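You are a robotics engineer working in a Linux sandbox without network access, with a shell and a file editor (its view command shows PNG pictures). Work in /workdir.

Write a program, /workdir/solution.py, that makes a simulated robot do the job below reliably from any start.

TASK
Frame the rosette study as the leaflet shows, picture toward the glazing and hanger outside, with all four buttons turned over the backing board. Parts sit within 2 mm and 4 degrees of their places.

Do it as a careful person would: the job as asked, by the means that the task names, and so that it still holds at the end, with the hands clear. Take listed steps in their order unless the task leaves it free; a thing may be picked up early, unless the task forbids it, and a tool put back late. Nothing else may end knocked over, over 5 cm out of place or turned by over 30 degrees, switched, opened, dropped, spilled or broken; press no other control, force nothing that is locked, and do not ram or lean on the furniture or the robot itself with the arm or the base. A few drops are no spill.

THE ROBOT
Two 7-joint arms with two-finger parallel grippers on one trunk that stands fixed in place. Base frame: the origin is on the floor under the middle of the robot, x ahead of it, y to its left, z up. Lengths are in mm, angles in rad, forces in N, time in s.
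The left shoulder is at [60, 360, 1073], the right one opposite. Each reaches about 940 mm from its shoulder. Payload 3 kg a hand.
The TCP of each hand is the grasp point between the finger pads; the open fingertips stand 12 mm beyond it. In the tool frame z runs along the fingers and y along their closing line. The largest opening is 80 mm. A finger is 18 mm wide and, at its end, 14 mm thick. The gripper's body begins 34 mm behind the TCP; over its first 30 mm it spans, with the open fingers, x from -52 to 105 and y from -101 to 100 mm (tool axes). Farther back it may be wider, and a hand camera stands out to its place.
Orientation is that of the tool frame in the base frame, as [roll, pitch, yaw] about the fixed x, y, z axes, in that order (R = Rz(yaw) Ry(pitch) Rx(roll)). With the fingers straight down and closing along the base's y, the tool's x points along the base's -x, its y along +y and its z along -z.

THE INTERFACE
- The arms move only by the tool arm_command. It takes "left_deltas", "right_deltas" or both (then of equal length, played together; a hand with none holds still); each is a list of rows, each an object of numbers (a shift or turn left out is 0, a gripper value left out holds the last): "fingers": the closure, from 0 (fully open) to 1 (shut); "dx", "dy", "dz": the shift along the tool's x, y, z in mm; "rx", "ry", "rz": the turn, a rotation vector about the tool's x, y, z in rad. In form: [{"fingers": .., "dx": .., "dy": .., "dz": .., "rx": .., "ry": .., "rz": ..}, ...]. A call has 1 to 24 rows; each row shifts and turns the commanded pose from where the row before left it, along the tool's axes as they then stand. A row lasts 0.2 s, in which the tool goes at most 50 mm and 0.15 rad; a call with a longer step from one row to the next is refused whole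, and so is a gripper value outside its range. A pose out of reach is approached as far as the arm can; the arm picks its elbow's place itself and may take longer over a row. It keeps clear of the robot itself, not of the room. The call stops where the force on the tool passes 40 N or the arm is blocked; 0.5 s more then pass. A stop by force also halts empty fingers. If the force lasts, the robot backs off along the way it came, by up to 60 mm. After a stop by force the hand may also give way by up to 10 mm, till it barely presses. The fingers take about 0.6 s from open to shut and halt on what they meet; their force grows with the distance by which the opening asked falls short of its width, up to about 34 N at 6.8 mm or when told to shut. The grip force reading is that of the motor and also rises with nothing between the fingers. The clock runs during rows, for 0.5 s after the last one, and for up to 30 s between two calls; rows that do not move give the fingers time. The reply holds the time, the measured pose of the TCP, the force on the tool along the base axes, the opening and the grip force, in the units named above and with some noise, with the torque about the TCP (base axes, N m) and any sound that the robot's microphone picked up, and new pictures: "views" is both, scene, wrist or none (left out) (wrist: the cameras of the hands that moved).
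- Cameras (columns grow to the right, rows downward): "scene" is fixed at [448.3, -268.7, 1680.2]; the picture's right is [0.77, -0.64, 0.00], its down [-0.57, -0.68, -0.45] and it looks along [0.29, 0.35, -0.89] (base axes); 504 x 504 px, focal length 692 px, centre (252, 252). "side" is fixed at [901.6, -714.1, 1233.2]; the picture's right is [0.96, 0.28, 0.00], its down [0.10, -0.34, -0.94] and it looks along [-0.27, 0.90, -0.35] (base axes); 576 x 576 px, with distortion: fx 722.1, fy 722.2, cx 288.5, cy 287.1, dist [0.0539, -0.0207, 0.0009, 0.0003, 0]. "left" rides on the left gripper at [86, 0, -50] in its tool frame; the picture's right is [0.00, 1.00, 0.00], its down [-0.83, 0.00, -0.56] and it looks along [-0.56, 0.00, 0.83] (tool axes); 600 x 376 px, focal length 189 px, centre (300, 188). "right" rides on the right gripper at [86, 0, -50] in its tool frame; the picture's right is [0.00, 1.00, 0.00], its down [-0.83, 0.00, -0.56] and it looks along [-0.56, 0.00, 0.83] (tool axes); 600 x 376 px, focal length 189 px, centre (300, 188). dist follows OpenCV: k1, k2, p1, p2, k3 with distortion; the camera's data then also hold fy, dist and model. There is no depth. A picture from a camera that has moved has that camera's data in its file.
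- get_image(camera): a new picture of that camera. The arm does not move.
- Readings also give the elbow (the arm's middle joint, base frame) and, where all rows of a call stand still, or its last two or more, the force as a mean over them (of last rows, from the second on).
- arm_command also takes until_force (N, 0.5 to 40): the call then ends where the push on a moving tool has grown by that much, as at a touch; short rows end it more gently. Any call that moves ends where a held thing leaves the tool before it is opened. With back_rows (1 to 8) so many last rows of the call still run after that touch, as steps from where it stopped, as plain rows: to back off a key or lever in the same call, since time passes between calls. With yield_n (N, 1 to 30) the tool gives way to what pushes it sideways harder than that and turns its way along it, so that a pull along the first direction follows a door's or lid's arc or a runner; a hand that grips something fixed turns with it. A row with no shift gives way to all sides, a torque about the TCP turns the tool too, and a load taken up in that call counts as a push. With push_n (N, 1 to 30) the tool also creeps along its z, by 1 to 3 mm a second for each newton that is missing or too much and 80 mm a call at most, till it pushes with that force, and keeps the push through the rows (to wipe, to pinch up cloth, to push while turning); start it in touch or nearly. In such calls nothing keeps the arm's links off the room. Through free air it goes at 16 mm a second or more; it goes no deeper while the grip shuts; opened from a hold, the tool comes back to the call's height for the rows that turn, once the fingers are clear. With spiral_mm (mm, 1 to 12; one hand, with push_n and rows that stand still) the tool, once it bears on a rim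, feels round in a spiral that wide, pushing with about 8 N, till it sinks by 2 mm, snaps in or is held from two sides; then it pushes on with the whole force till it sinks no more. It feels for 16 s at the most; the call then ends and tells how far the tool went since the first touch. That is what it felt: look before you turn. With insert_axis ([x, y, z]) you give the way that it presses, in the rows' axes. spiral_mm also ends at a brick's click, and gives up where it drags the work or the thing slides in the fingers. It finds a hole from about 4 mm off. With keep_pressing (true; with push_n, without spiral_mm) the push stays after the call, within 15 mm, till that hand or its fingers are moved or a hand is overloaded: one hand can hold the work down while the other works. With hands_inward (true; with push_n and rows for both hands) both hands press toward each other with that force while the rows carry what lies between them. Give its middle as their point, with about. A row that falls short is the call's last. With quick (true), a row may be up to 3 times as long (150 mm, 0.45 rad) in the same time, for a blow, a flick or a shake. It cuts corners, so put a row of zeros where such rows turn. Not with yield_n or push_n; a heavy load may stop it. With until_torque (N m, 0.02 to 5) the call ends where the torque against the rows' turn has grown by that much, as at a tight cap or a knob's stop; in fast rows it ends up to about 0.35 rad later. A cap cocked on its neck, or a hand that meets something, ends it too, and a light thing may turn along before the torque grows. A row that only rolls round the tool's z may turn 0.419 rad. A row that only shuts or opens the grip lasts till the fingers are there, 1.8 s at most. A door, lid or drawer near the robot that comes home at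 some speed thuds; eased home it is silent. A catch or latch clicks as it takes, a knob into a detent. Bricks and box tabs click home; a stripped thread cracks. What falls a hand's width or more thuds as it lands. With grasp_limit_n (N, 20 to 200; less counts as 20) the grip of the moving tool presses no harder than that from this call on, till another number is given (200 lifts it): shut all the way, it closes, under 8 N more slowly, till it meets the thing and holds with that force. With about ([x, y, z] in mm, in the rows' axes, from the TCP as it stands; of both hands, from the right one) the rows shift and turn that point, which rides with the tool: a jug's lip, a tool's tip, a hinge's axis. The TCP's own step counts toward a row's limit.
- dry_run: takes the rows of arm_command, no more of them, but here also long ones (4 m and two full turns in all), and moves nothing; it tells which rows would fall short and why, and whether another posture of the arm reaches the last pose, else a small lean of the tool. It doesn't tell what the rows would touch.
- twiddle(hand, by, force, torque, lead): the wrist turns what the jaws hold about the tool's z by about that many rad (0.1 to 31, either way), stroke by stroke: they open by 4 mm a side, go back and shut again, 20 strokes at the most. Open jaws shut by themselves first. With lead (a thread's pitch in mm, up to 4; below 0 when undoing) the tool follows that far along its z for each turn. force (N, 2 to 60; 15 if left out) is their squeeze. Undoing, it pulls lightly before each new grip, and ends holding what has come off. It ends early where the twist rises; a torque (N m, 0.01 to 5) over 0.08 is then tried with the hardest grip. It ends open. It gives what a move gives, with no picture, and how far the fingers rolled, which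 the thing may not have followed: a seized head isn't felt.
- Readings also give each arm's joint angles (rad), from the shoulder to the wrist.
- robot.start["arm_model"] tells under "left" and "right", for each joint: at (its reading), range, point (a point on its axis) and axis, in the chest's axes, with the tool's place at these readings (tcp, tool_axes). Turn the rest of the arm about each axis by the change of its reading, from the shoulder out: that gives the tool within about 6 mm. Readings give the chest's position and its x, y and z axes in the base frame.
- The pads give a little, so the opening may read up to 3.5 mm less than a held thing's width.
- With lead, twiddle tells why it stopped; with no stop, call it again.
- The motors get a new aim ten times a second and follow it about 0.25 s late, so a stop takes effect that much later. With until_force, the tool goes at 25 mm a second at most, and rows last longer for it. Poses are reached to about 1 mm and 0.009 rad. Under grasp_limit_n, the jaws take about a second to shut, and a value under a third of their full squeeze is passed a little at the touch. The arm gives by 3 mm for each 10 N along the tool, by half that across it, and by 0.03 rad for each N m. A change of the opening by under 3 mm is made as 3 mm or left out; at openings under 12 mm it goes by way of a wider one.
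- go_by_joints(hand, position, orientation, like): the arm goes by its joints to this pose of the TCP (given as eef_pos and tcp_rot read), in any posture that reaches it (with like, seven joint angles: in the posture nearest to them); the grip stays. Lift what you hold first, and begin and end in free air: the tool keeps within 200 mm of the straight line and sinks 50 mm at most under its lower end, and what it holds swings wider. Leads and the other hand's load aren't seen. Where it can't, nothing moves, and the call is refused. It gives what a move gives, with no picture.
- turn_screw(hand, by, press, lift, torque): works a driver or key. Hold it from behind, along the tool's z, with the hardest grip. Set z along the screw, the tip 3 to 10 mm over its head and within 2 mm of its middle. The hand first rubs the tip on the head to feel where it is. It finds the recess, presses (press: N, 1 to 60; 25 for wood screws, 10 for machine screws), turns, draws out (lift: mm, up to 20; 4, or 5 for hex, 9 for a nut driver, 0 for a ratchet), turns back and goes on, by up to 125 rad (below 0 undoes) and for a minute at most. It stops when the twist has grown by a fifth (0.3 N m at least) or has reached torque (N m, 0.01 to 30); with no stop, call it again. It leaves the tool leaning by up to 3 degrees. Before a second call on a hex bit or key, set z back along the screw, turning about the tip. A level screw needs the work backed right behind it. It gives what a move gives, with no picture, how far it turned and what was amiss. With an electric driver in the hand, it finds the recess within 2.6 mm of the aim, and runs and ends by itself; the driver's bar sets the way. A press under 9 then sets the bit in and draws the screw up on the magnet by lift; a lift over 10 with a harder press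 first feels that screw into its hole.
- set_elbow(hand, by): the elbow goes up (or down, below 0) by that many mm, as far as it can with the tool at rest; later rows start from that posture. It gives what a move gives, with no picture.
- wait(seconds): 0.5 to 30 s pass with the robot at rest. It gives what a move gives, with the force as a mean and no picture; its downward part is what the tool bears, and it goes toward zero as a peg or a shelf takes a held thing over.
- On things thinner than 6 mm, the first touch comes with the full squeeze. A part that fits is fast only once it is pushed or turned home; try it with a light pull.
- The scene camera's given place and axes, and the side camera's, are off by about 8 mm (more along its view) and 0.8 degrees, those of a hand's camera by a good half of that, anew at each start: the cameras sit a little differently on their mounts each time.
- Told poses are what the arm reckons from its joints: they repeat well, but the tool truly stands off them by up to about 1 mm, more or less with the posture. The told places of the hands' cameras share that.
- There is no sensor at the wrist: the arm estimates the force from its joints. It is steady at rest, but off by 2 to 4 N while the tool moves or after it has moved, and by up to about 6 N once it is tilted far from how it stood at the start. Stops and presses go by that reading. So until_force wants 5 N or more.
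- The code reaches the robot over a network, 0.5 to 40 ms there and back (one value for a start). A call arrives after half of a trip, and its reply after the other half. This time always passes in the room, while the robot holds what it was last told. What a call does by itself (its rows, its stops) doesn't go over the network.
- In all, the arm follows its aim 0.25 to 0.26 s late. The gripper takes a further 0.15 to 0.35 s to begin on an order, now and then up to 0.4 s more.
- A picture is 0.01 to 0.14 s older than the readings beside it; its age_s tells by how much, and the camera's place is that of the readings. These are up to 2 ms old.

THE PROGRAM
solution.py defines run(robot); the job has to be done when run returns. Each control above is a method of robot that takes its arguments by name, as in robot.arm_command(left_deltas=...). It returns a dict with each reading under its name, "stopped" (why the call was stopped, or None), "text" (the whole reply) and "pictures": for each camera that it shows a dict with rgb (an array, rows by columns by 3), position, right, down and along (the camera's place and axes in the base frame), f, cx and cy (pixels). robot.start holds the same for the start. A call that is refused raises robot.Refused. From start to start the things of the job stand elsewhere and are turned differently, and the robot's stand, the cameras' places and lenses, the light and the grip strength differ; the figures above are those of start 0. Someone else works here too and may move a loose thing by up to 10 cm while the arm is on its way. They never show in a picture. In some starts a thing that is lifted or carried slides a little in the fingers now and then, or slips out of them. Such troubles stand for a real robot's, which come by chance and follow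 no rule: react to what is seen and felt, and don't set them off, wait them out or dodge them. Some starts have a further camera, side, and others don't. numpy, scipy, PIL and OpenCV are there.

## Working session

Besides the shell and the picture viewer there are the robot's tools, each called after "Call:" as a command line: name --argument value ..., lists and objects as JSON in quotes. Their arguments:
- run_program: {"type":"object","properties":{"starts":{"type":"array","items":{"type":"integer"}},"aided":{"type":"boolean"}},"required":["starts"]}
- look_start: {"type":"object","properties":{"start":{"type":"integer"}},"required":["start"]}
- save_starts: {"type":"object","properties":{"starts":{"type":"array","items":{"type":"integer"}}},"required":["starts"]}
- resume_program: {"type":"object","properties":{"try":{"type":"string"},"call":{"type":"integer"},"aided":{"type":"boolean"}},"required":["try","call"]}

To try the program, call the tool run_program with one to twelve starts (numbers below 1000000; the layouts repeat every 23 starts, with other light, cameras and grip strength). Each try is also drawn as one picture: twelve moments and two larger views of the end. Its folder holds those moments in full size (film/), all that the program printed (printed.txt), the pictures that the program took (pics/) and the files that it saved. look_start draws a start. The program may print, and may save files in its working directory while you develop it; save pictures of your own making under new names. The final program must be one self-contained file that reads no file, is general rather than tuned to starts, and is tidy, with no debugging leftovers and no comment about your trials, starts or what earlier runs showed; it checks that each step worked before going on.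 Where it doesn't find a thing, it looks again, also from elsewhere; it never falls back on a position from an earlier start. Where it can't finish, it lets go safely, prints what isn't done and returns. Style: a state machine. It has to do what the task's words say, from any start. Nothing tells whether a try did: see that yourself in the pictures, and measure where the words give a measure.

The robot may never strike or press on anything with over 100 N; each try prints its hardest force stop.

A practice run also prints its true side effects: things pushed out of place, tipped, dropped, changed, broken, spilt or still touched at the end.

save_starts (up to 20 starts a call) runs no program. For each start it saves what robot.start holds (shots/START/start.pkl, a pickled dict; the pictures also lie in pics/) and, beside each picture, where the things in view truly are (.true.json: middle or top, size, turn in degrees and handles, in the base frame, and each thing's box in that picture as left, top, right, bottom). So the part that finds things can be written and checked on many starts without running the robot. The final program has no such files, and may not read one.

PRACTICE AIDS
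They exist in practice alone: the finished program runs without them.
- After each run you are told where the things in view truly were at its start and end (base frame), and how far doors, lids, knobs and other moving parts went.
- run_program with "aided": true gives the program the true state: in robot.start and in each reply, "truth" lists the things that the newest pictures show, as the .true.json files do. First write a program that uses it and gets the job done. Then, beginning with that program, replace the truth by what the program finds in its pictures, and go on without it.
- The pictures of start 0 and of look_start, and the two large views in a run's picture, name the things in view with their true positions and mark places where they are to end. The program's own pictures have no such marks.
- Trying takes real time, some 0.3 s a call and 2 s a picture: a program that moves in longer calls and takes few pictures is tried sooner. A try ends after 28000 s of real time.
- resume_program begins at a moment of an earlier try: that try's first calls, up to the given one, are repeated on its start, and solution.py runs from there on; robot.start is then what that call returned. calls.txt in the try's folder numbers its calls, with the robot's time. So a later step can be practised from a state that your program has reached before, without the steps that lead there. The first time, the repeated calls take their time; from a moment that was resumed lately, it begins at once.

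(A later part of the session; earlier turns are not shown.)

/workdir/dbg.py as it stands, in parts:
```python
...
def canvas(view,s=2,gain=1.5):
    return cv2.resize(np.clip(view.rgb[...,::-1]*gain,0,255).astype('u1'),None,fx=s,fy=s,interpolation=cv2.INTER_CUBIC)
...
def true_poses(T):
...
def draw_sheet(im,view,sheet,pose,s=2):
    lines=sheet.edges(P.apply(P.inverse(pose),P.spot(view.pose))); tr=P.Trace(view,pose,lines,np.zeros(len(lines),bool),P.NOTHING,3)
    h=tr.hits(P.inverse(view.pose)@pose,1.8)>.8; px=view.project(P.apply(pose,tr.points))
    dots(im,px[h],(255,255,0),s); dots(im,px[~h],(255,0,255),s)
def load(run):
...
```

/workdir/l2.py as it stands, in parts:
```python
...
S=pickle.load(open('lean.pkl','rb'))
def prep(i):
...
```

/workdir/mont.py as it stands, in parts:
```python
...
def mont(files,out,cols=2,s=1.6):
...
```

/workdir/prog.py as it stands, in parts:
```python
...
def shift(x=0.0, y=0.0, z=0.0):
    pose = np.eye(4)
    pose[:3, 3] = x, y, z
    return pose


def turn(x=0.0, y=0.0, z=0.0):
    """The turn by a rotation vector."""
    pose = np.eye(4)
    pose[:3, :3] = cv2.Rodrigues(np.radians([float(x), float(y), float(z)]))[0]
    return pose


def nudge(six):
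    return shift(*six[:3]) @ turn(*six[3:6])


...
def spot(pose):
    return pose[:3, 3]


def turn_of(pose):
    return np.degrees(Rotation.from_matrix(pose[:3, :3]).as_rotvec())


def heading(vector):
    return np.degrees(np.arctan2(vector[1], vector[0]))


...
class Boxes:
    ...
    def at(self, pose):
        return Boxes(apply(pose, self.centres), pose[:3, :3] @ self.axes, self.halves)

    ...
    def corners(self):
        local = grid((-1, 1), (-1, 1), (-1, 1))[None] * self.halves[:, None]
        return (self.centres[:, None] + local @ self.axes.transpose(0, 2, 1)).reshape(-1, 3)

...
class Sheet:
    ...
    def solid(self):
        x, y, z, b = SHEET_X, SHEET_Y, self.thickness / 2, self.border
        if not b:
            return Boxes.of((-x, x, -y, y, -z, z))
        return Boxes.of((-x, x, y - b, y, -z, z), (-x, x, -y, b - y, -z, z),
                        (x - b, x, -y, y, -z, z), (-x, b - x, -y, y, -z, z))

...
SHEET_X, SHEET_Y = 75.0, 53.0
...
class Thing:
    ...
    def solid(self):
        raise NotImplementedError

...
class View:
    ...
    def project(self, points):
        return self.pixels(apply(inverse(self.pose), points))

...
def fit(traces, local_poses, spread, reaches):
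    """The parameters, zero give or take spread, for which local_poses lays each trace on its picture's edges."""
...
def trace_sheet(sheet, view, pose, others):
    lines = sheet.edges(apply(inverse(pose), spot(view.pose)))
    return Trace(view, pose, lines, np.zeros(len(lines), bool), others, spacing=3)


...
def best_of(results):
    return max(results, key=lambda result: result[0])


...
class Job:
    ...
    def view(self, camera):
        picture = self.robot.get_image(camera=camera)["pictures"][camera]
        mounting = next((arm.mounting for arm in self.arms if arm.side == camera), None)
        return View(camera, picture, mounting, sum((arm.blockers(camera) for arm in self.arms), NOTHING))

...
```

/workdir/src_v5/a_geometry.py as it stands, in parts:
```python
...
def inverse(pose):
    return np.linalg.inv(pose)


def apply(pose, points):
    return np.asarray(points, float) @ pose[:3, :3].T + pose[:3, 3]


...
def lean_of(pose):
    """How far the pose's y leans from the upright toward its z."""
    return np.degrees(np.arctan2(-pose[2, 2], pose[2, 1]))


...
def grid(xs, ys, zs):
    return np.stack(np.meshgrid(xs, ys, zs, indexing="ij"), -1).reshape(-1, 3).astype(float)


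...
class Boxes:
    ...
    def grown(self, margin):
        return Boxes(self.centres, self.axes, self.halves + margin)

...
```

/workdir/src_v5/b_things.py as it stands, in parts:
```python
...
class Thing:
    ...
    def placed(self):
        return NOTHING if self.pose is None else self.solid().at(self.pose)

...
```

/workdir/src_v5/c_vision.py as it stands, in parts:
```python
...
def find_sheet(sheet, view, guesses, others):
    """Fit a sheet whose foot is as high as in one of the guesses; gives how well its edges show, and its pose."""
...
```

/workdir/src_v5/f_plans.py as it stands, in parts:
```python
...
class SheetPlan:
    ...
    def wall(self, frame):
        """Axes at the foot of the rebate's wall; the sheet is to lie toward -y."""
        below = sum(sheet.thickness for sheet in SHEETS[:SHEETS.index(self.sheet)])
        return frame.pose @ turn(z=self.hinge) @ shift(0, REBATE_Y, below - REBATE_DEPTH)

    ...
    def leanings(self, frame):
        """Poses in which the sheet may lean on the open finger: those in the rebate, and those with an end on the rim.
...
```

```bash
cd /workdir && cat l1.py l2.py l3.py; cat dbg.py
```

```text
"""collects all leaning views with truth"""
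import glob,re,pickle,sys,os,numpy as np
import prog as P, dbg
S=pickle.load(open('lean.pkl','rb')) if os.path.exists('lean.pkl') else []
have={s[0] for s in S}
for r in sorted(glob.glob('runs/0*')):
    n=r.split('/')[-1]
    if n in have or n[:3] not in sys.argv[1:] or not os.path.exists(r+'/log.pkl'): continue
    nos=[int(l[1:4]) for l in open(r+'/out.txt') if '  leaning' in l]
    for b in pickle.load(open(r+'/log.pkl','rb')):
        d=pickle.loads(b)
        if d['no'] in nos: S.append((n,d))
pickle.dump(S,open('lean.pkl','wb')); print(len(S))
import pickle,sys,time,numpy as np, prog as P, dbg
from multiprocessing import Pool
np.set_printoptions(precision=1,suppress=True,linewidth=170)
S=pickle.load(open('lean.pkl','rb'))
def prep(i):
    n,d=S[i]; t=d['told']
    v=P.View(d['cam'],dict(rgb=d['rgb'],position=t[:3,3],right=t[:3,0],down=t[:3,1],along=t[:3,2],f=d['focal'],cx=d['centre'][0]+.5,cy=d['centre'][1]+.5),P.inverse(t)@d['pose'],P.Boxes(**d['blockers']))
    sc=P.Scene()
    for th,p in zip(sc.things,d['things']): th.pose=p
    f=sc.frame; f.sheets=list(P.SHEETS[:d['framed']]); sc.rack.sheets={q:q.racked() for q in P.SHEETS[4-d['racked']:]}
    sh=P.SHEETS[d['framed']]; T=d['truth'].get(sh.name); F=dbg.true_poses(d['truth']).get(f.name)
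    if not T or F is None: return None
    plan=P.SheetPlan(None,sh,np.eye(4),0 if P.apply(P.inverse(f.pose),T['centre'])[1]>0 else 180)
    F=f.unflipped(F); plan.hinge=0 if P.apply(P.inverse(F),T['centre'])[1]>0 else 180
    f.pose=f.levelled(P.polish(f,v,f.pose,sc.solid(f)+sh.solid().grown(3).at(plan.standing(f,P.OPEN_LEAN)))[1]) if P.apart(F,f.pose)<4 else f.levelled(P.polish(f,v,F,sc.solid(f)+sh.solid().grown(3).at(plan.standing(f,P.OPEN_LEAN)))[1])
    with f.supposed_at(F): W=plan.wall(f)
    c=P.apply(P.inverse(W),T['centre']); a=np.radians(T['tilt'])
    return v,sc,plan,np.array([c[0],c[2]-53*np.sin(a)-sh.thickness/2*abs(np.cos(a)),T['foot_top_z'][1]-T['foot_top_z'][0]-106*np.sin(a)-sh.thickness*abs(np.cos(a))])
def one(i):
    r=prep(i)
    if not r: return None
    v,sc,plan,tr=r; f=sc.frame; t0=time.process_time()
    W=P.inverse(plan.wall(f)); A,B=[P.find_sheet(plan.sheet,v,G,f.placed().grown(-1)) for G in plan.leanings(f)]
    share,pose=P.best_of([A,B]); tr=np.r_[tr,100*A[0],100*B[0],P.apply(W@A[1],[0,-53,0])[0],P.apply(W@B[1],[0,-53,0])[0]]
    c=P.apply(P.inverse(plan.wall(f))@pose,P.grid((-75,75),[-53],[plan.sheet.thickness/2]))
    return i,plan.sheet.name[-5:],share,c.mean(0),c[1,2]-c[0,2],tr,time.process_time()-t0
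if __name__=='__main__':
    R=[r for r in Pool(2).map(one,range(len(S))) if r]; fp=fn=0; E=[]; pickle.dump(R,open("/tmp/R.pkl","wb"))
    for i,nm,share,m,roll,tr,dt in R:
        ok=abs(m[0])<2.2 and m[2]<1.2; tok=tr[2]<2.5 and tr[1]<2.2; E.append(m[0]-tr[0]-roll/150*39)
        if ok!=tok or abs(E[-1])>2.6: print(i,S[i][0],S[i][1]['no'],nm,f'{share:.2f}',m,f'roll {roll:.0f} true',tr,'MISSED' if ok and not tok else 'FALSE' if tok and not ok else '')
        fp+=tok and not ok; fn+=ok and not tok
    print(len(R),'false alarms',fp,'missed',fn,'along rms %.2f'%np.std(E),'t %.2f'%np.mean([r[-1] for r in R]),'min share %.2f'%min(r[2] for r in R))
from l2 import *
import cv2,mont
ims=[]
for i in map(int,sys.argv[1:]):
    v,sc,plan,tr=prep(i); f=sc.frame; W=P.inverse(plan.wall(f))
    G=[g for g in plan.leanings(f) if P.apply(W@g,[0,-53,plan.sheet.thickness/2])[2]<1]
    share,pose=P.find_sheet(plan.sheet,v,G,f.placed().grown(-1))
    T=S[i][1]['truth']; F=dbg.true_poses(T)['picture frame']
    print(i,share,P.apply(W@pose,[0,-53,0]),P.lean_of(pose),90-T[plan.sheet.name]['tilt'],'frame err',dbg.err(f.pose,F,180),'mount',P.spot(P.inverse(v.told)@v.pose),P.turn_of(P.inverse(v.told)@v.pose))
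    im=dbg.canvas(v,3,1.3); dbg.draw_sheet(im,v,plan.sheet,pose,3)
    px=v.project(plan.sheet.solid().at(pose).corners())*3; a=np.maximum(px.min(0)-40,0).astype(int); b=(px.max(0)+40).astype(int)
    ims.append(im[a[1]:b[1],a[0]:b[0]])
mont.mont(ims,'v/a.jpg',4,1)
import numpy as np, cv2
import prog as P
def canvas(view,s=2,gain=1.5):
    return cv2.resize(np.clip(view.rgb[...,::-1]*gain,0,255).astype('u1'),None,fx=s,fy=s,interpolation=cv2.INTER_CUBIC)
def dots(im,px,col,s,r=1):
    for u in (px+.5)*s-.5:
        if abs(u).max()<1e4: cv2.circle(im,tuple(np.round(u*16).astype(int)),int(r*16),col,-1,cv2.LINE_AA,4)
def draw_thing(im,view,thing,pose,s=2,others=P.NOTHING):
    tr=P.trace_thing(thing,view,pose,others); h=tr.hits(P.inverse(view.pose)@pose,1.8)>.7; px=view.project(P.apply(pose,tr.points))
    dots(im,px[h],(0,255,0),s); dots(im,px[~h],(0,0,255),s)
def true_poses(T):
    o={}
    t=T.get('picture frame')
    if t: o['picture frame']=P.shift(*t['centre'][:2],778)@P.turn(z=t['yaw'])
    t=T.get('framing rack')
    if t: o['framing rack']=P.shift(*t['centre'][:2],760)@P.turn(z=t['yaw'])
    else:
        t=T.get('backing board')
        if t: o['framing rack']=P.shift(*t['centre'][:2],760)@P.turn(z=t['yaw'])@P.shift(y=-49.4)
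    t=T.get('framing leaflet')
    if t: o['leaflet']=P.shift(*t['centre'][:2],760)@P.turn(z=t['yaw'])@P.shift(y=-96.5)
    return o
def err(pose,true,sym=360):
    d=P.inverse(true)@pose; return np.r_[P.spot(d),(P.heading(d[:,0])+sym/2)%sym-sym/2]
def draw_sheet(im,view,sheet,pose,s=2):
    lines=sheet.edges(P.apply(P.inverse(pose),P.spot(view.pose))); tr=P.Trace(view,pose,lines,np.zeros(len(lines),bool),P.NOTHING,3)
    h=tr.hits(P.inverse(view.pose)@pose,1.8)>.8; px=view.project(P.apply(pose,tr.points))
    dots(im,px[h],(255,255,0),s); dots(im,px[~h],(255,0,255),s)
def load(run):
    import pickle,glob
    o={}
    for b in pickle.load(open(glob.glob(f'/workdir/runs/{run}*/log.pkl')[0],'rb')):
        d=pickle.loads(b); t=d['told']
        v=P.View(d['cam'],dict(rgb=d['rgb'],position=t[:3,3],right=t[:3,0],down=t[:3,1],along=t[:3,2],f=d['focal'],cx=d['centre'][0]+.5,cy=d['centre'][1]+.5),None if np.allclose(t,d['pose']) else P.inverse(t)@d['pose'],P.Boxes(**d['blockers']))
        v.d=d; v.no=d['no']; sc=v.scene=P.Scene()
        for th,p in zip(sc.things,d['things']): th.pose=p
        sc.frame.sheets=list(P.SHEETS[:d['framed']]); sc.rack.sheets={q:q.racked() for q in P.SHEETS[4-d['racked']:]}; sc.frame.turned=d['turned']
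        o[d['no']]=v
    return o
```

```bash
cd /workdir && python3 l1.py 035 && cat > l4.py <<'E'
from l2 import *
import re
def touch(i):
    n,d=S[i]; last=None
    for l in open(f'runs/{n}/out.txt'):
        if 'touch short' in l and int(l[1:4])<=d['no']: last=float(l.split('touch short')[1].split()[0])
    return last
def one(i):
    r=prep(i)
    if not r: return None
    v,sc,plan,tr=r; f=sc.frame
    W=P.inverse(plan.wall(f)); A,B=[P.find_sheet(plan.sheet,v,G,f.placed().grown(-1)) for G in plan.leanings(f)]
    def feat(p):
        c=P.apply(W@p,P.grid((-75,75),[-53],[plan.sheet.thickness/2])); top=P.apply(W@p,[0,53,plan.sheet.thickness/2])
        return np.r_[c.mean(0),c[1,1]-c[0,1],c[1,2]-c[0,2],P.lean_of(p),top[1]]
    return dict(i=i,n=S[i][0],no=S[i][1]['no'],s=plan.sheet.name[-5:],tr=tr,a=A[0],b=B[0],A=feat(A[1]),B=feat(B[1]),T=touch(i))
if __name__=='__main__':
    R=[r for r in Pool(2).map(one,range(len(S))) if r]; pickle.dump(R,open('/tmp/R4.pkl','wb'))
E
time python3 l4.py; python3 - <<'E'
import pickle,numpy as np
np.set_printoptions(precision=1,suppress=True,linewidth=200)
R=pickle.load(open('/tmp/R4.pkl','rb'))
for r in R: r['ok']=r['tr'][2]<2.5 and r['tr'][1]<2.2
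for s in (' pane','mount','study','board'):
    Q=[r for r in R if r['s']==s and r['ok']]; A=np.array([r['A'] for r in Q])
    print(s,len(Q),'seated: mean',A.mean(0),'sd',A.std(0),'min',A.min(0),'max',A.max(0),'margin max %.2f'%max(r['b']-r['a'] for r in Q))
    for r in R:
        if r['s']==s and (not r['ok'] and (s==' pane' or r['b']-r['a']<.15) or r['ok'] and r['b']-r['a']>0): print('  ',r['i'],r['n'],r['no'],r['ok'],r['tr'],'T',r['T'],'%.2f %.2f'%(r['a'],r['b']),r['A'],r['B'])
    print('   riding',sum(r['s']==s and not r['ok'] for r in R))
E
```

```text
268
 pane 56 seated: mean [  0.1  -2.6   0.3  -0.9   0.1  42.1 -73.6] sd [0.8 2.1 0.2 2.4 0.2 0.9 1.4] min [ -1.3 -10.3  -0.   -8.9  -0.4  39.4 -79.8] max [  1.9  -1.1   0.8   6.7   0.3  44.  -71.8] margin max 0.03
   132 033_start1004 38 True [-1.9 -0.1  0.4] T 12.3 0.53 0.57 [  1.9 -10.3   0.1  -8.6  -0.   41.  -79.8] [  4.3  -4.4   5.3  -5.   10.4  46.4 -81. ]
   243 035_start1042 43 False [ 3.5  5.6 11.9] T 9.7 0.57 0.55 [  6.9  -0.3   0.    1.6   0.1  47.2 -78.2] [  7.4  -1.5   5.3   1.9  10.3  43.9 -75.1]
   riding 1
mount 58 seated: mean [  0.3  -3.9   0.3  -1.2  -0.   42.  -74.8] sd [1.1 1.6 0.2 2.6 0.1 1.  1.2] min [ -2.9  -8.1  -0.1  -8.8  -0.3  40.1 -78.1] max [  3.2  -1.7   0.9   5.9   0.4  46.1 -73. ] margin max -0.01
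   144 033_start1006 71 False [1.9 4.5 8.6] T 8.5 0.52 0.66 [  8.3  -3.5   0.1   1.9  -0.1  44.9 -78.3] [  8.6  -6.3   4.5  -2.9   8.3  42.6 -77.9]
   216 035_start1036 71 False [0.8 4.5 9.6] T 8.7 0.62 0.73 [  4.5  -2.2   0.   -1.5   0.1  45.  -77.2] [  7.5  -4.2   4.3  -4.3   8.2  42.8 -76. ]
   244 035_start1042 126 False [-0.4  3.9  8.4] T 7.6 0.57 0.68 [  2.9  -2.   -0.1   0.6  -0.2  45.8 -78. ] [  5.5  -4.    4.4  -3.    8.3  42.4 -75.4]
   riding 10
study 68 seated: mean [  0.9  -2.9   0.5  -0.7   0.1  42.8 -74.8] sd [1.4 1.1 0.2 1.8 0.2 1.6 2. ] min [ -1.4  -6.2   0.1  -6.7  -0.5  41.  -80.2] max [  4.9  -0.6   1.    3.3   0.4  48.5 -72.6] margin max 0.05
   63 015_start9 104 True [-0.5  0.6 -0.2] T 1.5 0.56 0.56 [  0.1  -3.2   0.4   0.6   0.   41.6 -73.5] [ -5.1  -3.9   3.2   2.3  -5.7  41.1 -73.5]
   174 034_start1002 180 True [0.2 0.4 0.5] T 2.7 0.50 0.52 [  4.7  -1.9   0.2  -1.9   0.1  47.6 -80.1] [  0.4  -3.2   2.9  -4.2   5.8  42.5 -74.7]
   175 034_start1002 191 True [ 1.1  0.1 -0.2] T 2.1 0.50 0.55 [  4.   -0.6   0.2  -0.2  -0.2  48.5 -79.9] [  0.9  -2.    3.   -2.8   5.8  43.9 -75.4]
   176 034_start1002 202 True [0.5 0.8 0.2] T 3.8 0.54 0.55 [  4.7  -1.9   0.2  -2.7   0.3  46.4 -78.7] [  0.6  -3.1   2.9  -4.9   5.9  41.6 -73.3]
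   177 034_start1002 213 True [-0.2 -0.2  0.2] T 2.1 0.54 0.55 [  3.8  -2.3   0.2   0.3   0.4  47.4 -80.2] [ -0.8  -3.5   2.9  -1.9   5.8  41.9 -74.3]
   180 034_start1002 253 True [-0.1  0.8  0.2] T 1.3 0.52 0.53 [  3.   -1.4   0.2  -1.6   0.1  46.1 -77.8] [ -0.   -2.5   2.8  -3.7   5.8  41.2 -72.3]
   riding 8
board 54 seated: mean [  0.6  -3.5   0.3  -1.6   0.1  42.3 -74.9] sd [0.8 0.9 0.2 2.1 0.2 0.6 1. ] min [ -1.4  -6.1  -0.1  -7.5  -0.4  41.1 -77.2] max [  1.9  -2.3   0.8   3.5   0.4  43.7 -73.3] margin max 0.02
   105 023_start38 171 False [-4.6  3.2  4.7] T 5.0 0.73 0.87 [  4.8  -3.6  -0.3  -2.   -0.5  44.5 -77.9] [ -3.6  -1.2   2.5  -4.2  -3.8  44.7 -75.7]
   118 033_start1000 141 False [3.6 2.9 5.9] T 5.9 0.59 0.72 [ -2.   -0.9  -0.1   6.    0.7  46.4 -77.6] [  2.9  -1.3   1.9   5.5   4.1  45.4 -76.8]
   212 035_start1035 167 False [-4.7  3.2  5.7] T 5.2 0.68 0.76 [  3.2  -3.9  -0.2  -0.8  -0.5  43.6 -77. ] [ -4.   -1.4   2.5  -2.7  -3.8  44.  -75.1]
   220 035_start1036 160 True [-1.   1.   1.2] T 1.4 0.72 0.74 [  0.5  -3.    0.2  -2.2   0.1  42.6 -74.7] [ -2.4  -3.4   2.1   0.1  -3.9  42.9 -75.6]
   riding 13
real	2m6.998s
user	4m10.541s
sys	0m0.251s
```

```bash
cd /workdir && cat > l5.py <<'E'
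from l2 import *
from prog import *
def find2(sheet, view, guesses, others, spread, xs):
    def fitted(pose):
        foot = shift(*apply(pose, [0, -SHEET_Y, 0])) @ turn(z=heading(pose[:, 0]))
        local, rest = inverse(view.pose) @ foot, inverse(foot) @ pose
        trace = trace_sheet(sheet, view, pose, others)
        change = nudge(fit([trace], lambda p: [local @ nudge(p) @ rest], spread, (6, 4, 3, 2, 1.5)))
        hits = trace.hits(local @ change @ rest, 1.2)
        return hits.sum() / (len(hits) + 10), foot @ change @ rest
    _, rough = best_of(map(fitted, guesses))
    return best_of(fitted(rough @ shift(x)) for x in xs)
V=[((.2,2,.2,3,.1,1.5),(0,-.25,.25)),((.4,2,.2,3,.1,1.5),(0,-.5,.5)),((.1,2,.2,3,.1,1.5),(0,-1,1))]
def one(i):
    r=prep(i)
    if not r: return None
    v,sc,plan,tr=r; f=sc.frame; W=P.inverse(plan.wall(f))
    A=[find2(plan.sheet,v,plan.leanings(f)[0],f.placed().grown(-1),*x) for x in V]
    return i,[a[0] for a in A],[(W@a[1])[0,3] for a in A]
if __name__=='__main__':
    N={r[0]:r[1:] for r in Pool(2).map(one,range(len(S))) if r}
    R=pickle.load(open('/tmp/R4.pkl','rb')); np.set_printoptions(precision=2)
    for r in R: r['ok']=r['tr'][2]<2.5 and r['tr'][1]<2.2; r['m']=r['b']-np.r_[r['a'],N[r['i']][0]]
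    for k in range(len(V)+1):
        print(k,'seated',[(r['i'],round(r['m'][k],2).item()) for r in sorted((r for r in R if r['ok']),key=lambda r:-r['m'][k])[:10]])
        print(k,'riding',[(r['i'],round(r['m'][k],2).item()) for r in sorted((r for r in R if not r['ok']),key=lambda r:r['m'][k])[:7]])
E
time python3 l5.py
cat > l3.py <<'E'
from l2 import *
import cv2,mont
ims=[]
for i in map(int,sys.argv[1:]):
    v,sc,plan,tr=prep(i); f=sc.frame; W=P.inverse(plan.wall(f))
    share,pose=P.find_sheet(plan.sheet,v,plan.leanings(f)[0],f.placed().grown(-1))
    T=S[i][1]['truth']; F=dbg.true_poses(T)['picture frame']
    print(i,share,P.apply(W@pose,[0,-53,0]),P.lean_of(pose),90-T[plan.sheet.name]['tilt'],'frame err',dbg.err(f.pose,F,180),'mount',P.spot(P.inverse(v.told)@v.pose),P.turn_of(P.inverse(v.told)@v.pose))
    im=dbg.canvas(v,3,1.3); raw=im.copy(); dbg.draw_sheet(im,v,plan.sheet,pose,3)
    px=v.project(plan.sheet.solid().at(pose).corners())*3; a=np.maximum(px.min(0)-40,0).astype(int); b=(px.max(0)+60).astype(int)
    ims+=[raw[a[1]:b[1],a[0]:b[0]],im[a[1]:b[1],a[0]:b[0]]]
mont.mont(ims,'v/a.jpg',4,1)
E
python3 l3.py 175 243
```

```text
0 seated [(175, 0.05), (132, 0.03), (174, 0.02), (220, 0.02), (180, 0.01), (177, 0.01), (63, 0.0), (176, 0.0), (172, -0.0), (179, -0.0)]
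0 riding [(243, -0.02), (212, 0.09), (216, 0.11), (244, 0.12), (118, 0.13), (144, 0.13), (105, 0.14)]
1 seated [(175, 0.12), (179, 0.06), (176, 0.05), (177, 0.04), (174, 0.04), (180, 0.03), (208, 0.01), (220, 0.01), (63, 0.01), (173, -0.01)]
1 riding [(243, 0.08), (118, 0.15), (244, 0.18), (228, 0.2), (12, 0.2), (212, 0.21), (218, 0.21)]
2 seated [(175, 0.09), (176, 0.04), (174, 0.04), (177, 0.04), (180, 0.03), (179, 0.02), (220, 0.01), (42, 0.0), (63, -0.0), (173, -0.01)]
2 riding [(243, 0.06), (118, 0.14), (72, 0.14), (228, 0.17), (244, 0.18), (216, 0.19), (12, 0.19)]
3 seated [(175, 0.09), (176, 0.04), (174, 0.04), (177, 0.04), (220, 0.02), (179, 0.02), (180, 0.02), (153, 0.01), (54, -0.0), (173, -0.0)]
3 riding [(243, 0.07), (118, 0.14), (228, 0.17), (244, 0.18), (72, 0.19), (212, 0.19), (183, 0.19)]
175 0.5043602716588408 [4.  0.  0.8] 48.4818774567556 45 frame err [-0.5  1.   0.   0.5] mount [-3.4  4.3  0.8] [-0.1 -0.1 -0.5]
243 0.5654577553563643 [6.9 0.3 0.8] 47.24257289784137 42 frame err [ 0.9 -1.8  0.   0.2] mount [-3.8  3.8  6.7] [0.1 0.2 0.3]
real	1m46.700s
user	3m28.989s
sys	0m0.367s
```

View /workdir/v/a.jpg

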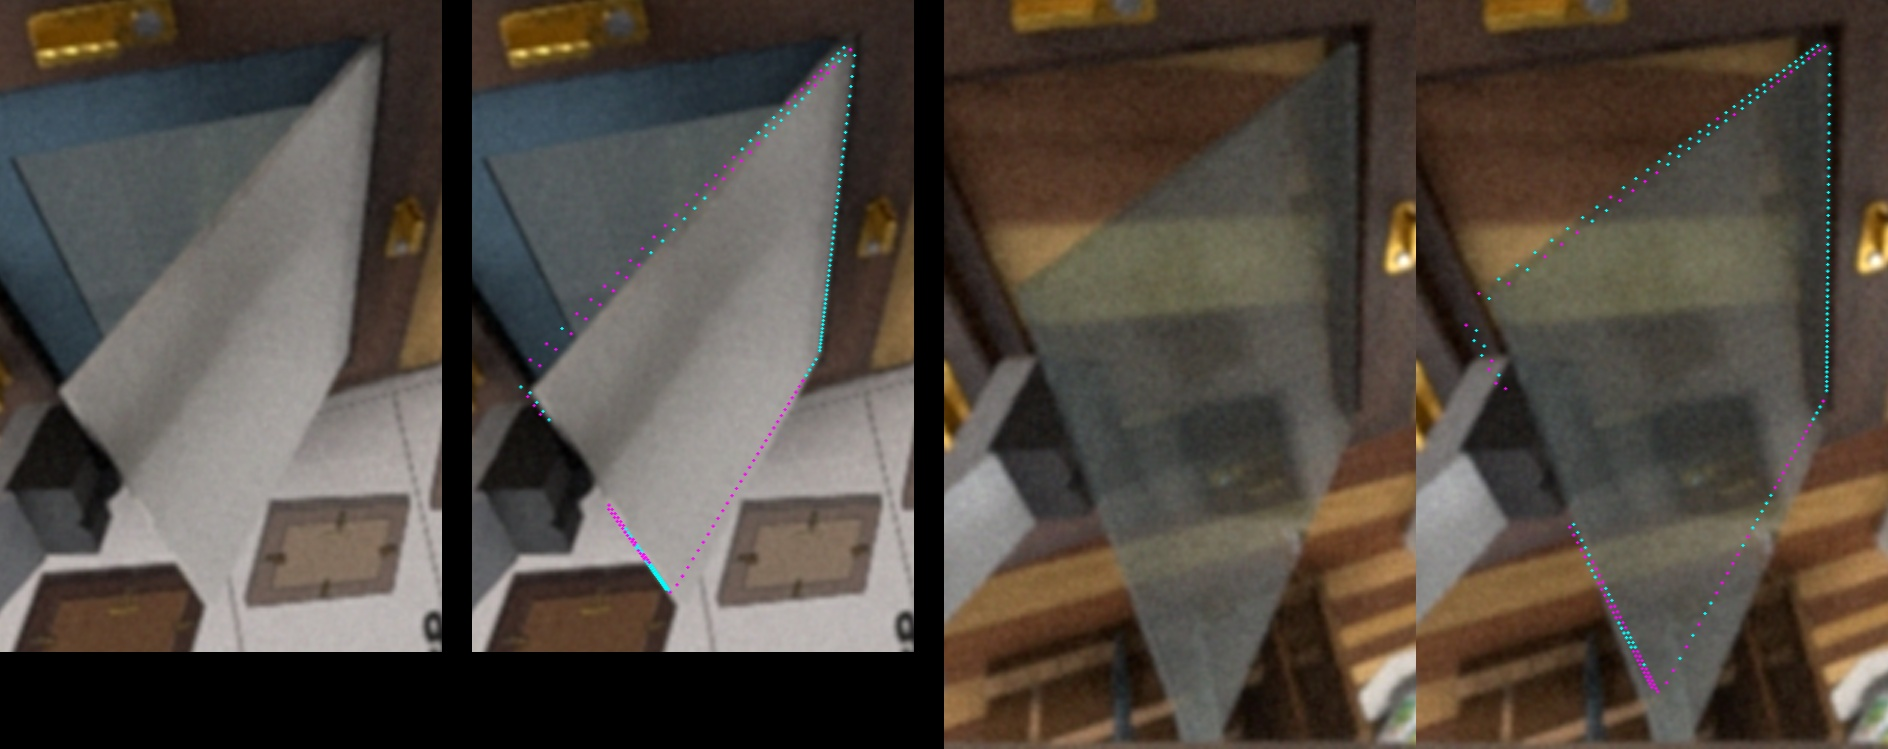

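```bash
cd /workdir && grep -v dry_run runs/035_start1035/out.txt | awk '/PICK backing/{p=1} p{print} /LOWER/{if(p)exit}' | cut -c1-170; grep -v dry_run runs/035_start1035/out.txt | tail -32 | cut -c1-150; python3 - <<'E'
import pickle,numpy as np
R=pickle.load(open('/tmp/R4.pkl','rb'))
for r in R: r['ok']=r['tr'][2]<2.5 and r['tr'][1]<2.2
for s in (' pane','mount','study','board'):
    print(s,'riding T',sorted(r['T'] for r in R if r['s']==s and not r['ok']),'seated T top',sorted(r['T'] for r in R if r['s']==s and r['ok'])[-16:])
E
```

```text
[147   252] PICK backing board left u-42 g-15 h0
[151   257]   see  rack 0.81 moved 0.6 err [-0.  -1.3 -0.   0. ]
[151   257]   sheet 0.59 at [831.9 -31.4 821. ] true [830.0, -28.0, 821.0] yaw -52.0 tilt 90 z [768.0, 874.0]
[156   265] CARRY 
[159   270]   see frame 0.84 moved 0.4 err [-1.2  0.   0.  -0.3]
[159   270] STAND 
[162   274]   trim left [ 0.6 -0.4  0.6 -0.2 -0.1  0.5]
[163   276]   touch short 5.2 True [-0.8, -2.0, -1.1]
[167   280]   see frame 0.89 moved 0.4 err [-1.3 -0.4  0.  -0.3]
[167   280]   sheet 0.68 at [640.5 127.3 812.8] true [633.0, 126.0, 816.0] yaw 37.0 tilt 46 z [774.0, 858.0]
[167   280]   sheet 0.76 at [633.9 124.7 815.3] true [633.0, 126.0, 816.0] yaw 37.0 tilt 46 z [774.0, 858.0]
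[167   280]   leaning [-4.  -1.4  2.5]
[173   287]   trim left [-0.7  0.3 -0.6  0.1  0.2 -0.1]
[174   288]   touch short 0.5 False [-0.8, -0.7, 0.4]
[178   292]   see frame 0.88 moved 0.9 err [-1.   0.4  0.  -0.3]
[178   292]   sheet 0.42 at [636.3 121.7 809.5] true [657.0, 141.0, 817.0] yaw 36.0 tilt 47 z [774.0, 860.0]
[178   292]   sheet 0.78 at [657.4 140.7 816.3] true [657.0, 141.0, 817.0] yaw 36.0 tilt 47 z [774.0, 860.0]
[178   292]   leaning [26.7 -5.4  2.8]
[183   299]   touch short 2.4 False [1.5, -0.6, 4.1]
[187   304]   see frame 0.88 moved 2.7 err [-1.3  0.2  0.   0.3]
[187   304]   sheet 0.80 at [637.1 124.5 815. ] true [636.0, 125.0, 816.0] yaw 36.0 tilt 49 z [774.0, 857.0]
[187   304]   sheet 0.66 at [635.6 123.2 816.7] true [636.0, 125.0, 816.0] yaw 36.0 tilt 49 z [774.0, 857.0]
[187   304]   leaning [ok]
[187   304] LOWER 
[239   381]   see frame 0.91 moved 1.7 err [-0.9 -0.6  0.   0. ]
[239   381]   turned [ 0.  90.  90.1 90.5] [0.0, 90.0, 90.3, 90.4]
[239   381] DRAG picture frame left by [-96.6  25.9] h[ -0.1 -53. ]
[243   383]   see frame 0.92 moved 0.3 err [-0.6 -0.6  0.   0. ]
[251   396]   see frame 0.92 moved 3.6 err [-1.2  0.4  0.  -0.1]
[251   396]   turned [ 0.  90.  90.1 91.6] [0.0, 90.0, 90.3, 91.5]
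[251   396] BUTTON left B0
[255   398]   see frame 0.81 moved 1.0 err [-1.2 -0.4 -0.   0. ]
[258   402]   trim left [-0.2 -0.2  0.6 -0.2  0.2  0.4]
[263   410]   see frame 0.93 moved 2.3 err [-1.1  0.4 -0.   0.3]
[263   410]   turned [90.1 90.  90.1 91.6] [89.9, 90.0, 90.3, 91.5]
[263   410] DRAG framing rack right by [41.5 -8.4] h[-40.  -43.7]
[269   418]   see  rack 0.77 moved 1.8 err [ 0.4  1.  -0.3 -0.1]
[277   430]   see  rack 0.76 moved 1.3 err [-0.4  0.9 -0.2 -0.3]
[277   430]   turned [90.1 90.  90.1 91.6] [89.9, 90.0, 90.3, 91.5]
[277   430] DRAG picture frame right by [ 96.1 -23.5] h[-75.   0.]
[281   434]   see frame 0.85 moved 1.4 err [0.  0.3 0.  0.1]
[289   447]   see frame 0.83 moved 44.5 err [ 0.2 -0.9  0.  -0.1]
[289   447]   turned [90.1 90.  75.8 91.6] [89.9, 90.0, 76.1, 91.5]
[289   447] BUTTON right B2
[293   449]   see frame 0.90 moved 0.2 err [ 0.3 -1.   0.  -0.1]
[296   453]   trim left [ 0.4 -0.5 -0.6 -0.3 -0.   0.2]
[301   461]   see frame 0.88 moved 0.6 err [ 0.1 -0.9 -0.   0.1]
[301   461]   turned [90.1 90.  90.4 91.6] [89.9, 90.0, 90.1, 91.5]
[301   461] DRAG picture frame left by [ 15.2 -13.4] h[ -0.4 -53. ]
[307   470]   see frame 0.92 moved 1.6 err [-0.9 -0.3  0.   0.3]
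[315   480]   see frame 0.92 moved 2.8 err [-0.8 -0.5  0.  -0.3]
[315   480]   turned [90.1 90.  90.4 91.1] [89.9, 90.0, 90.1, 91.2]
[315   480] INSPECT 
[318   481]   see frame 0.80 moved 0.5 err [-0.6 -0.9 -0.  -0.3]
[318   481] FINISH 
[321   485] real 666s cpu 67s
 pane riding T [9.7] seated T top [1.1, 1.1, 1.1, 1.1, 1.2, 1.2, 1.3, 1.4, 1.5, 1.5, 1.6, 9.6, 11.1, 11.2, 11.6, 12.3]
mount riding T [2.2, 6.7, 7.6, 7.6, 8.5, 8.7, 8.9, 8.9, 9.2, 9.3] seated T top [2.2, 2.3, 2.4, 3.5, 4.1, 6.7, 6.8, 6.9, 7.5, 8.2, 8.6, 8.7, 8.7, 8.8, 9.5, 9.7]
study riding T [2.6, 3.5, 3.8, 5.2, 5.7, 6.8, 7.3, 7.8] seated T top [2.1, 2.2, 2.3, 2.4, 2.6, 2.6, 2.7, 2.7, 2.8, 3.0, 3.6, 3.8, 4.0, 5.1, 5.8, 8.9]
board riding T [0.5, 1.8, 2.0, 2.9, 4.7, 5.0, 5.1, 5.2, 5.2, 5.6, 5.6, 5.9, 6.0] seated T top [1.7, 1.7, 1.8, 1.8, 1.8, 1.8, 1.8, 2.1, 2.2, 2.3, 2.4, 2.7, 2.9, 4.9, 4.9, 5.4]
```

```bash
cd /workdir && cat > p1.py <<'E'
import glob,re,numpy as np,sys
for d in sorted(sum((glob.glob(f'runs/{a}_*') for a in sys.argv[1:]),[])):
    st='';o=d[5:]+' '
    for l in open(d+'/out.txt'):
        t=l[12:].strip()
        if t[:4].isupper() and t[:4] not in('PRIN','NOTE'): st=t
        if st.startswith('PICK') and t.startswith('see'): re_=t.split('err')[-1]
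        if st.startswith('PICK') and t.startswith('sheet') and 'true' in t:
            n=[float(x) for x in re.findall(r'-?\d+\.?\d*',t)]
            a=np.radians(n[7]); e=np.subtract(n[1:3],n[4:6]); w=st.split()
            o+=f"| {w[2][:1]}{w[3][0]}{w[4][1:]:>3} {w[5][1:]:>3} #{l[1:4]} {n[0]:.2f} {e@[np.cos(a),np.sin(a)]:4.1f} {e@[-np.sin(a),np.cos(a)]:4.1f} "
    print(o)
E
python3 p1.py 033 035
```

```text
033_start1000 | pr 42   0 # 22 0.65  1.5 -1.5 | mr 42   0 # 55 0.70 -1.4 -0.8 | sr 42   0 # 91 0.63 -0.8 -1.4 | br 42   0 #125 0.61 -3.9  0.0 
033_start1001 | pr-42   0 # 23 0.74 -0.9 -1.1 | mr-42   0 # 57 0.83 -1.1 -1.2 | sr-42   0 #103 0.57  2.2  1.4 | br-42   0 #148 0.52 -0.6  4.6 | br-42 -15 #168 0.46  5.0  1.8 
033_start1002 | pr-42 -15 # 23 0.67  0.7 -0.4 | mr-42 -15 # 57 0.65  2.1  0.0 
033_start1003 | pr-42 -15 # 23 0.83 -1.2 -0.8 | pr-42 -15 # 49 0.82 -0.3 -1.2 | mr-42 -15 # 82 0.79 -1.1 -0.3 | sr-42 -15 #115 0.89 -0.7 -1.1 | br-42 -15 #160 0.83  0.3 -1.2 
033_start1004 | pl-42 -15 # 22 0.82  1.5 -1.1 | ml-42 -15 # 67 0.83  0.4 -0.5 | sl-42 -15 #101 0.86  1.7 -0.6 | bl-42 -15 #156 0.58  3.9 -0.1 
033_start1005 | pr 42   0 # 26 0.83  1.2  0.3 | mr 42   0 # 60 0.79  1.7 -0.5 | sr 42   0 # 94 0.87  1.2 -0.2 | br 42   0 #128 0.65 -2.5  0.4 
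033_start1006 | pl-42 -15 # 22 0.74 -0.3 -1.5 | ml-42 -15 # 55 0.78 -1.3 -1.3 | sl-42 -15 #100 0.80 -1.1 -1.8 | bl-42 -15 #133 0.57  2.6 -0.7 
033_start1007 | pr-42   0 # 27 0.77 -0.0 -1.7 | mr-42   0 # 60 0.75 -0.4 -1.6 | sr-42   0 #116 0.77  0.2 -1.1 | br-42   0 #150 0.81  0.8 -2.5 
033_start1008 | pr-42   0 # 23 0.82  0.7 -1.2 | mr-42   0 # 56 0.79 -0.8 -1.4 | sr-42   0 # 91 0.86  0.1 -0.8 | br-42   0 #124 0.90  0.3 -2.5 
033_start1009 | pr-42 -15 # 23 0.70  0.3 -1.6 | mr-42 -15 # 58 0.76 -0.3 -1.5 | sr-42 -15 # 93 0.72 -0.3 -2.0 | br-42 -15 #139 0.73  0.9 -2.4 
033_start1010 | pl-42 -15 # 22 0.81  1.1 -0.5 | ml-42 -15 # 56 0.79 -0.4 -1.2 | sl-42 -15 # 90 0.80 -1.8 -0.8 | bl-42 -15 #135 0.88  1.2 -2.1 
033_start1011 | pl-42 -15 # 22 0.72 -0.6 -0.8 | mr 42 -15 # 81 0.82  2.0 -0.7 | sr 42 -15 #115 0.87  1.0 -1.0 | br 42 -15 #149 0.92  1.5 -1.2 
035_start1035 | pl-42 -15 # 22 0.78  0.1 -1.0 | ml-42 -15 # 85 0.77 -0.8 -0.8 | sl-42 -15 #118 0.88  0.3 -0.4 | bl-42 -15 #151 0.59  3.8 -0.6 
035_start1036 | pl-42   0 # 22 0.64 -2.3  1.0 | ml-42   0 # 56 0.76 -6.2  0.6 | sl-42   0 #100 0.65 -4.7  1.0 | bl-42   0 #145 0.63 -2.4  1.4 
035_start1037 | pr-42   0 # 23 0.76 -0.4 -0.7 | mr-42   0 # 58 0.79 -0.7 -1.5 | sr-42   0 # 93 0.86 -0.9 -1.1 | br-42 -15 #128 0.56 -1.9 -0.5 
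035_start1038 | pr-42 -15 # 23 0.86 -0.3 -0.5 | mr-42 -15 # 56 0.82 -0.8 -0.7 | sr-42 -15 # 90 0.90 -0.7 -0.4 | br-42 -15 #136 0.63  4.1 -0.2 
035_start1039 | pr 42  15 # 22 0.80 -0.2  0.7 | mr-42   0 # 68 0.81 -0.5  0.8 | sr-42   0 #102 0.85 -1.0  1.3 | br-42   0 #135 0.88  0.1  0.7 
035_start1040 | pr 42   0 # 22 0.68 -0.2  1.0 | mr 42   0 # 58 0.82 -0.8  1.4 | sr 42   0 #103 0.89 -0.8  1.0 | br 42   0 #137 0.90 -1.4  0.3 
035_start1041 | pr-42   0 # 27 0.80 -1.3  0.5 | mr-42   0 # 62 0.76 -1.1  0.7 | sr-42 -15 # 97 0.85 -1.2  0.8 | br-42 -15 #132 0.89 -0.9 -0.5 
035_start1042 | pr-42   0 # 27 0.60 -2.9  0.6 | mr-42   0 #110 0.71 -3.3  0.4 | sr-42 -15 #155 0.68 -0.7  0.6 | br-42   0 #200 0.76 -0.6  0.2 
035_start1043 | pr-42   0 # 34 0.69 -3.5 -1.0 | mr-42   0 # 68 0.73 -1.9 -0.2 | sr-42 -15 #113 0.79 -1.5 -0.1 | br-42 -15 #147 0.86 -1.2 -1.8 
035_start1044 | pl-42 -15 # 22 0.82  0.9  0.4 | ml-42 -15 # 56 0.84  0.9  0.7 | sl-42 -15 # 90 0.86  0.9  0.2 | bl-42 -15 #136 0.88  0.5 -0.3 
035_start1045 | pr-42   0 # 23 0.86 -1.2  0.5 | mr-42   0 # 57 0.81 -1.8  1.1 | sr-42   0 #101 0.84 -1.6  1.0 | br-42   0 #147 0.89 -0.6  0.3 
035_start1046 | pr 42   0 # 26 0.71  0.4 -0.7 | mr 42   0 # 60 0.73  0.9 -0.3 | sr 42   0 #107 0.67  0.9  0.5 | br 42   0 #141 0.86  0.4 -0.6 
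```

```bash
cd /workdir && python3 - <<'E'
import cv2,mont
ims=[cv2.imread(f'runs/035_start{s}/d{n:03}.jpg') for s,n in ((1035,151),(1036,56),(1038,136),(1043,34))]
mont.mont(ims,'v/a.jpg',2,0.8)
E
```

```text
(no output)
```

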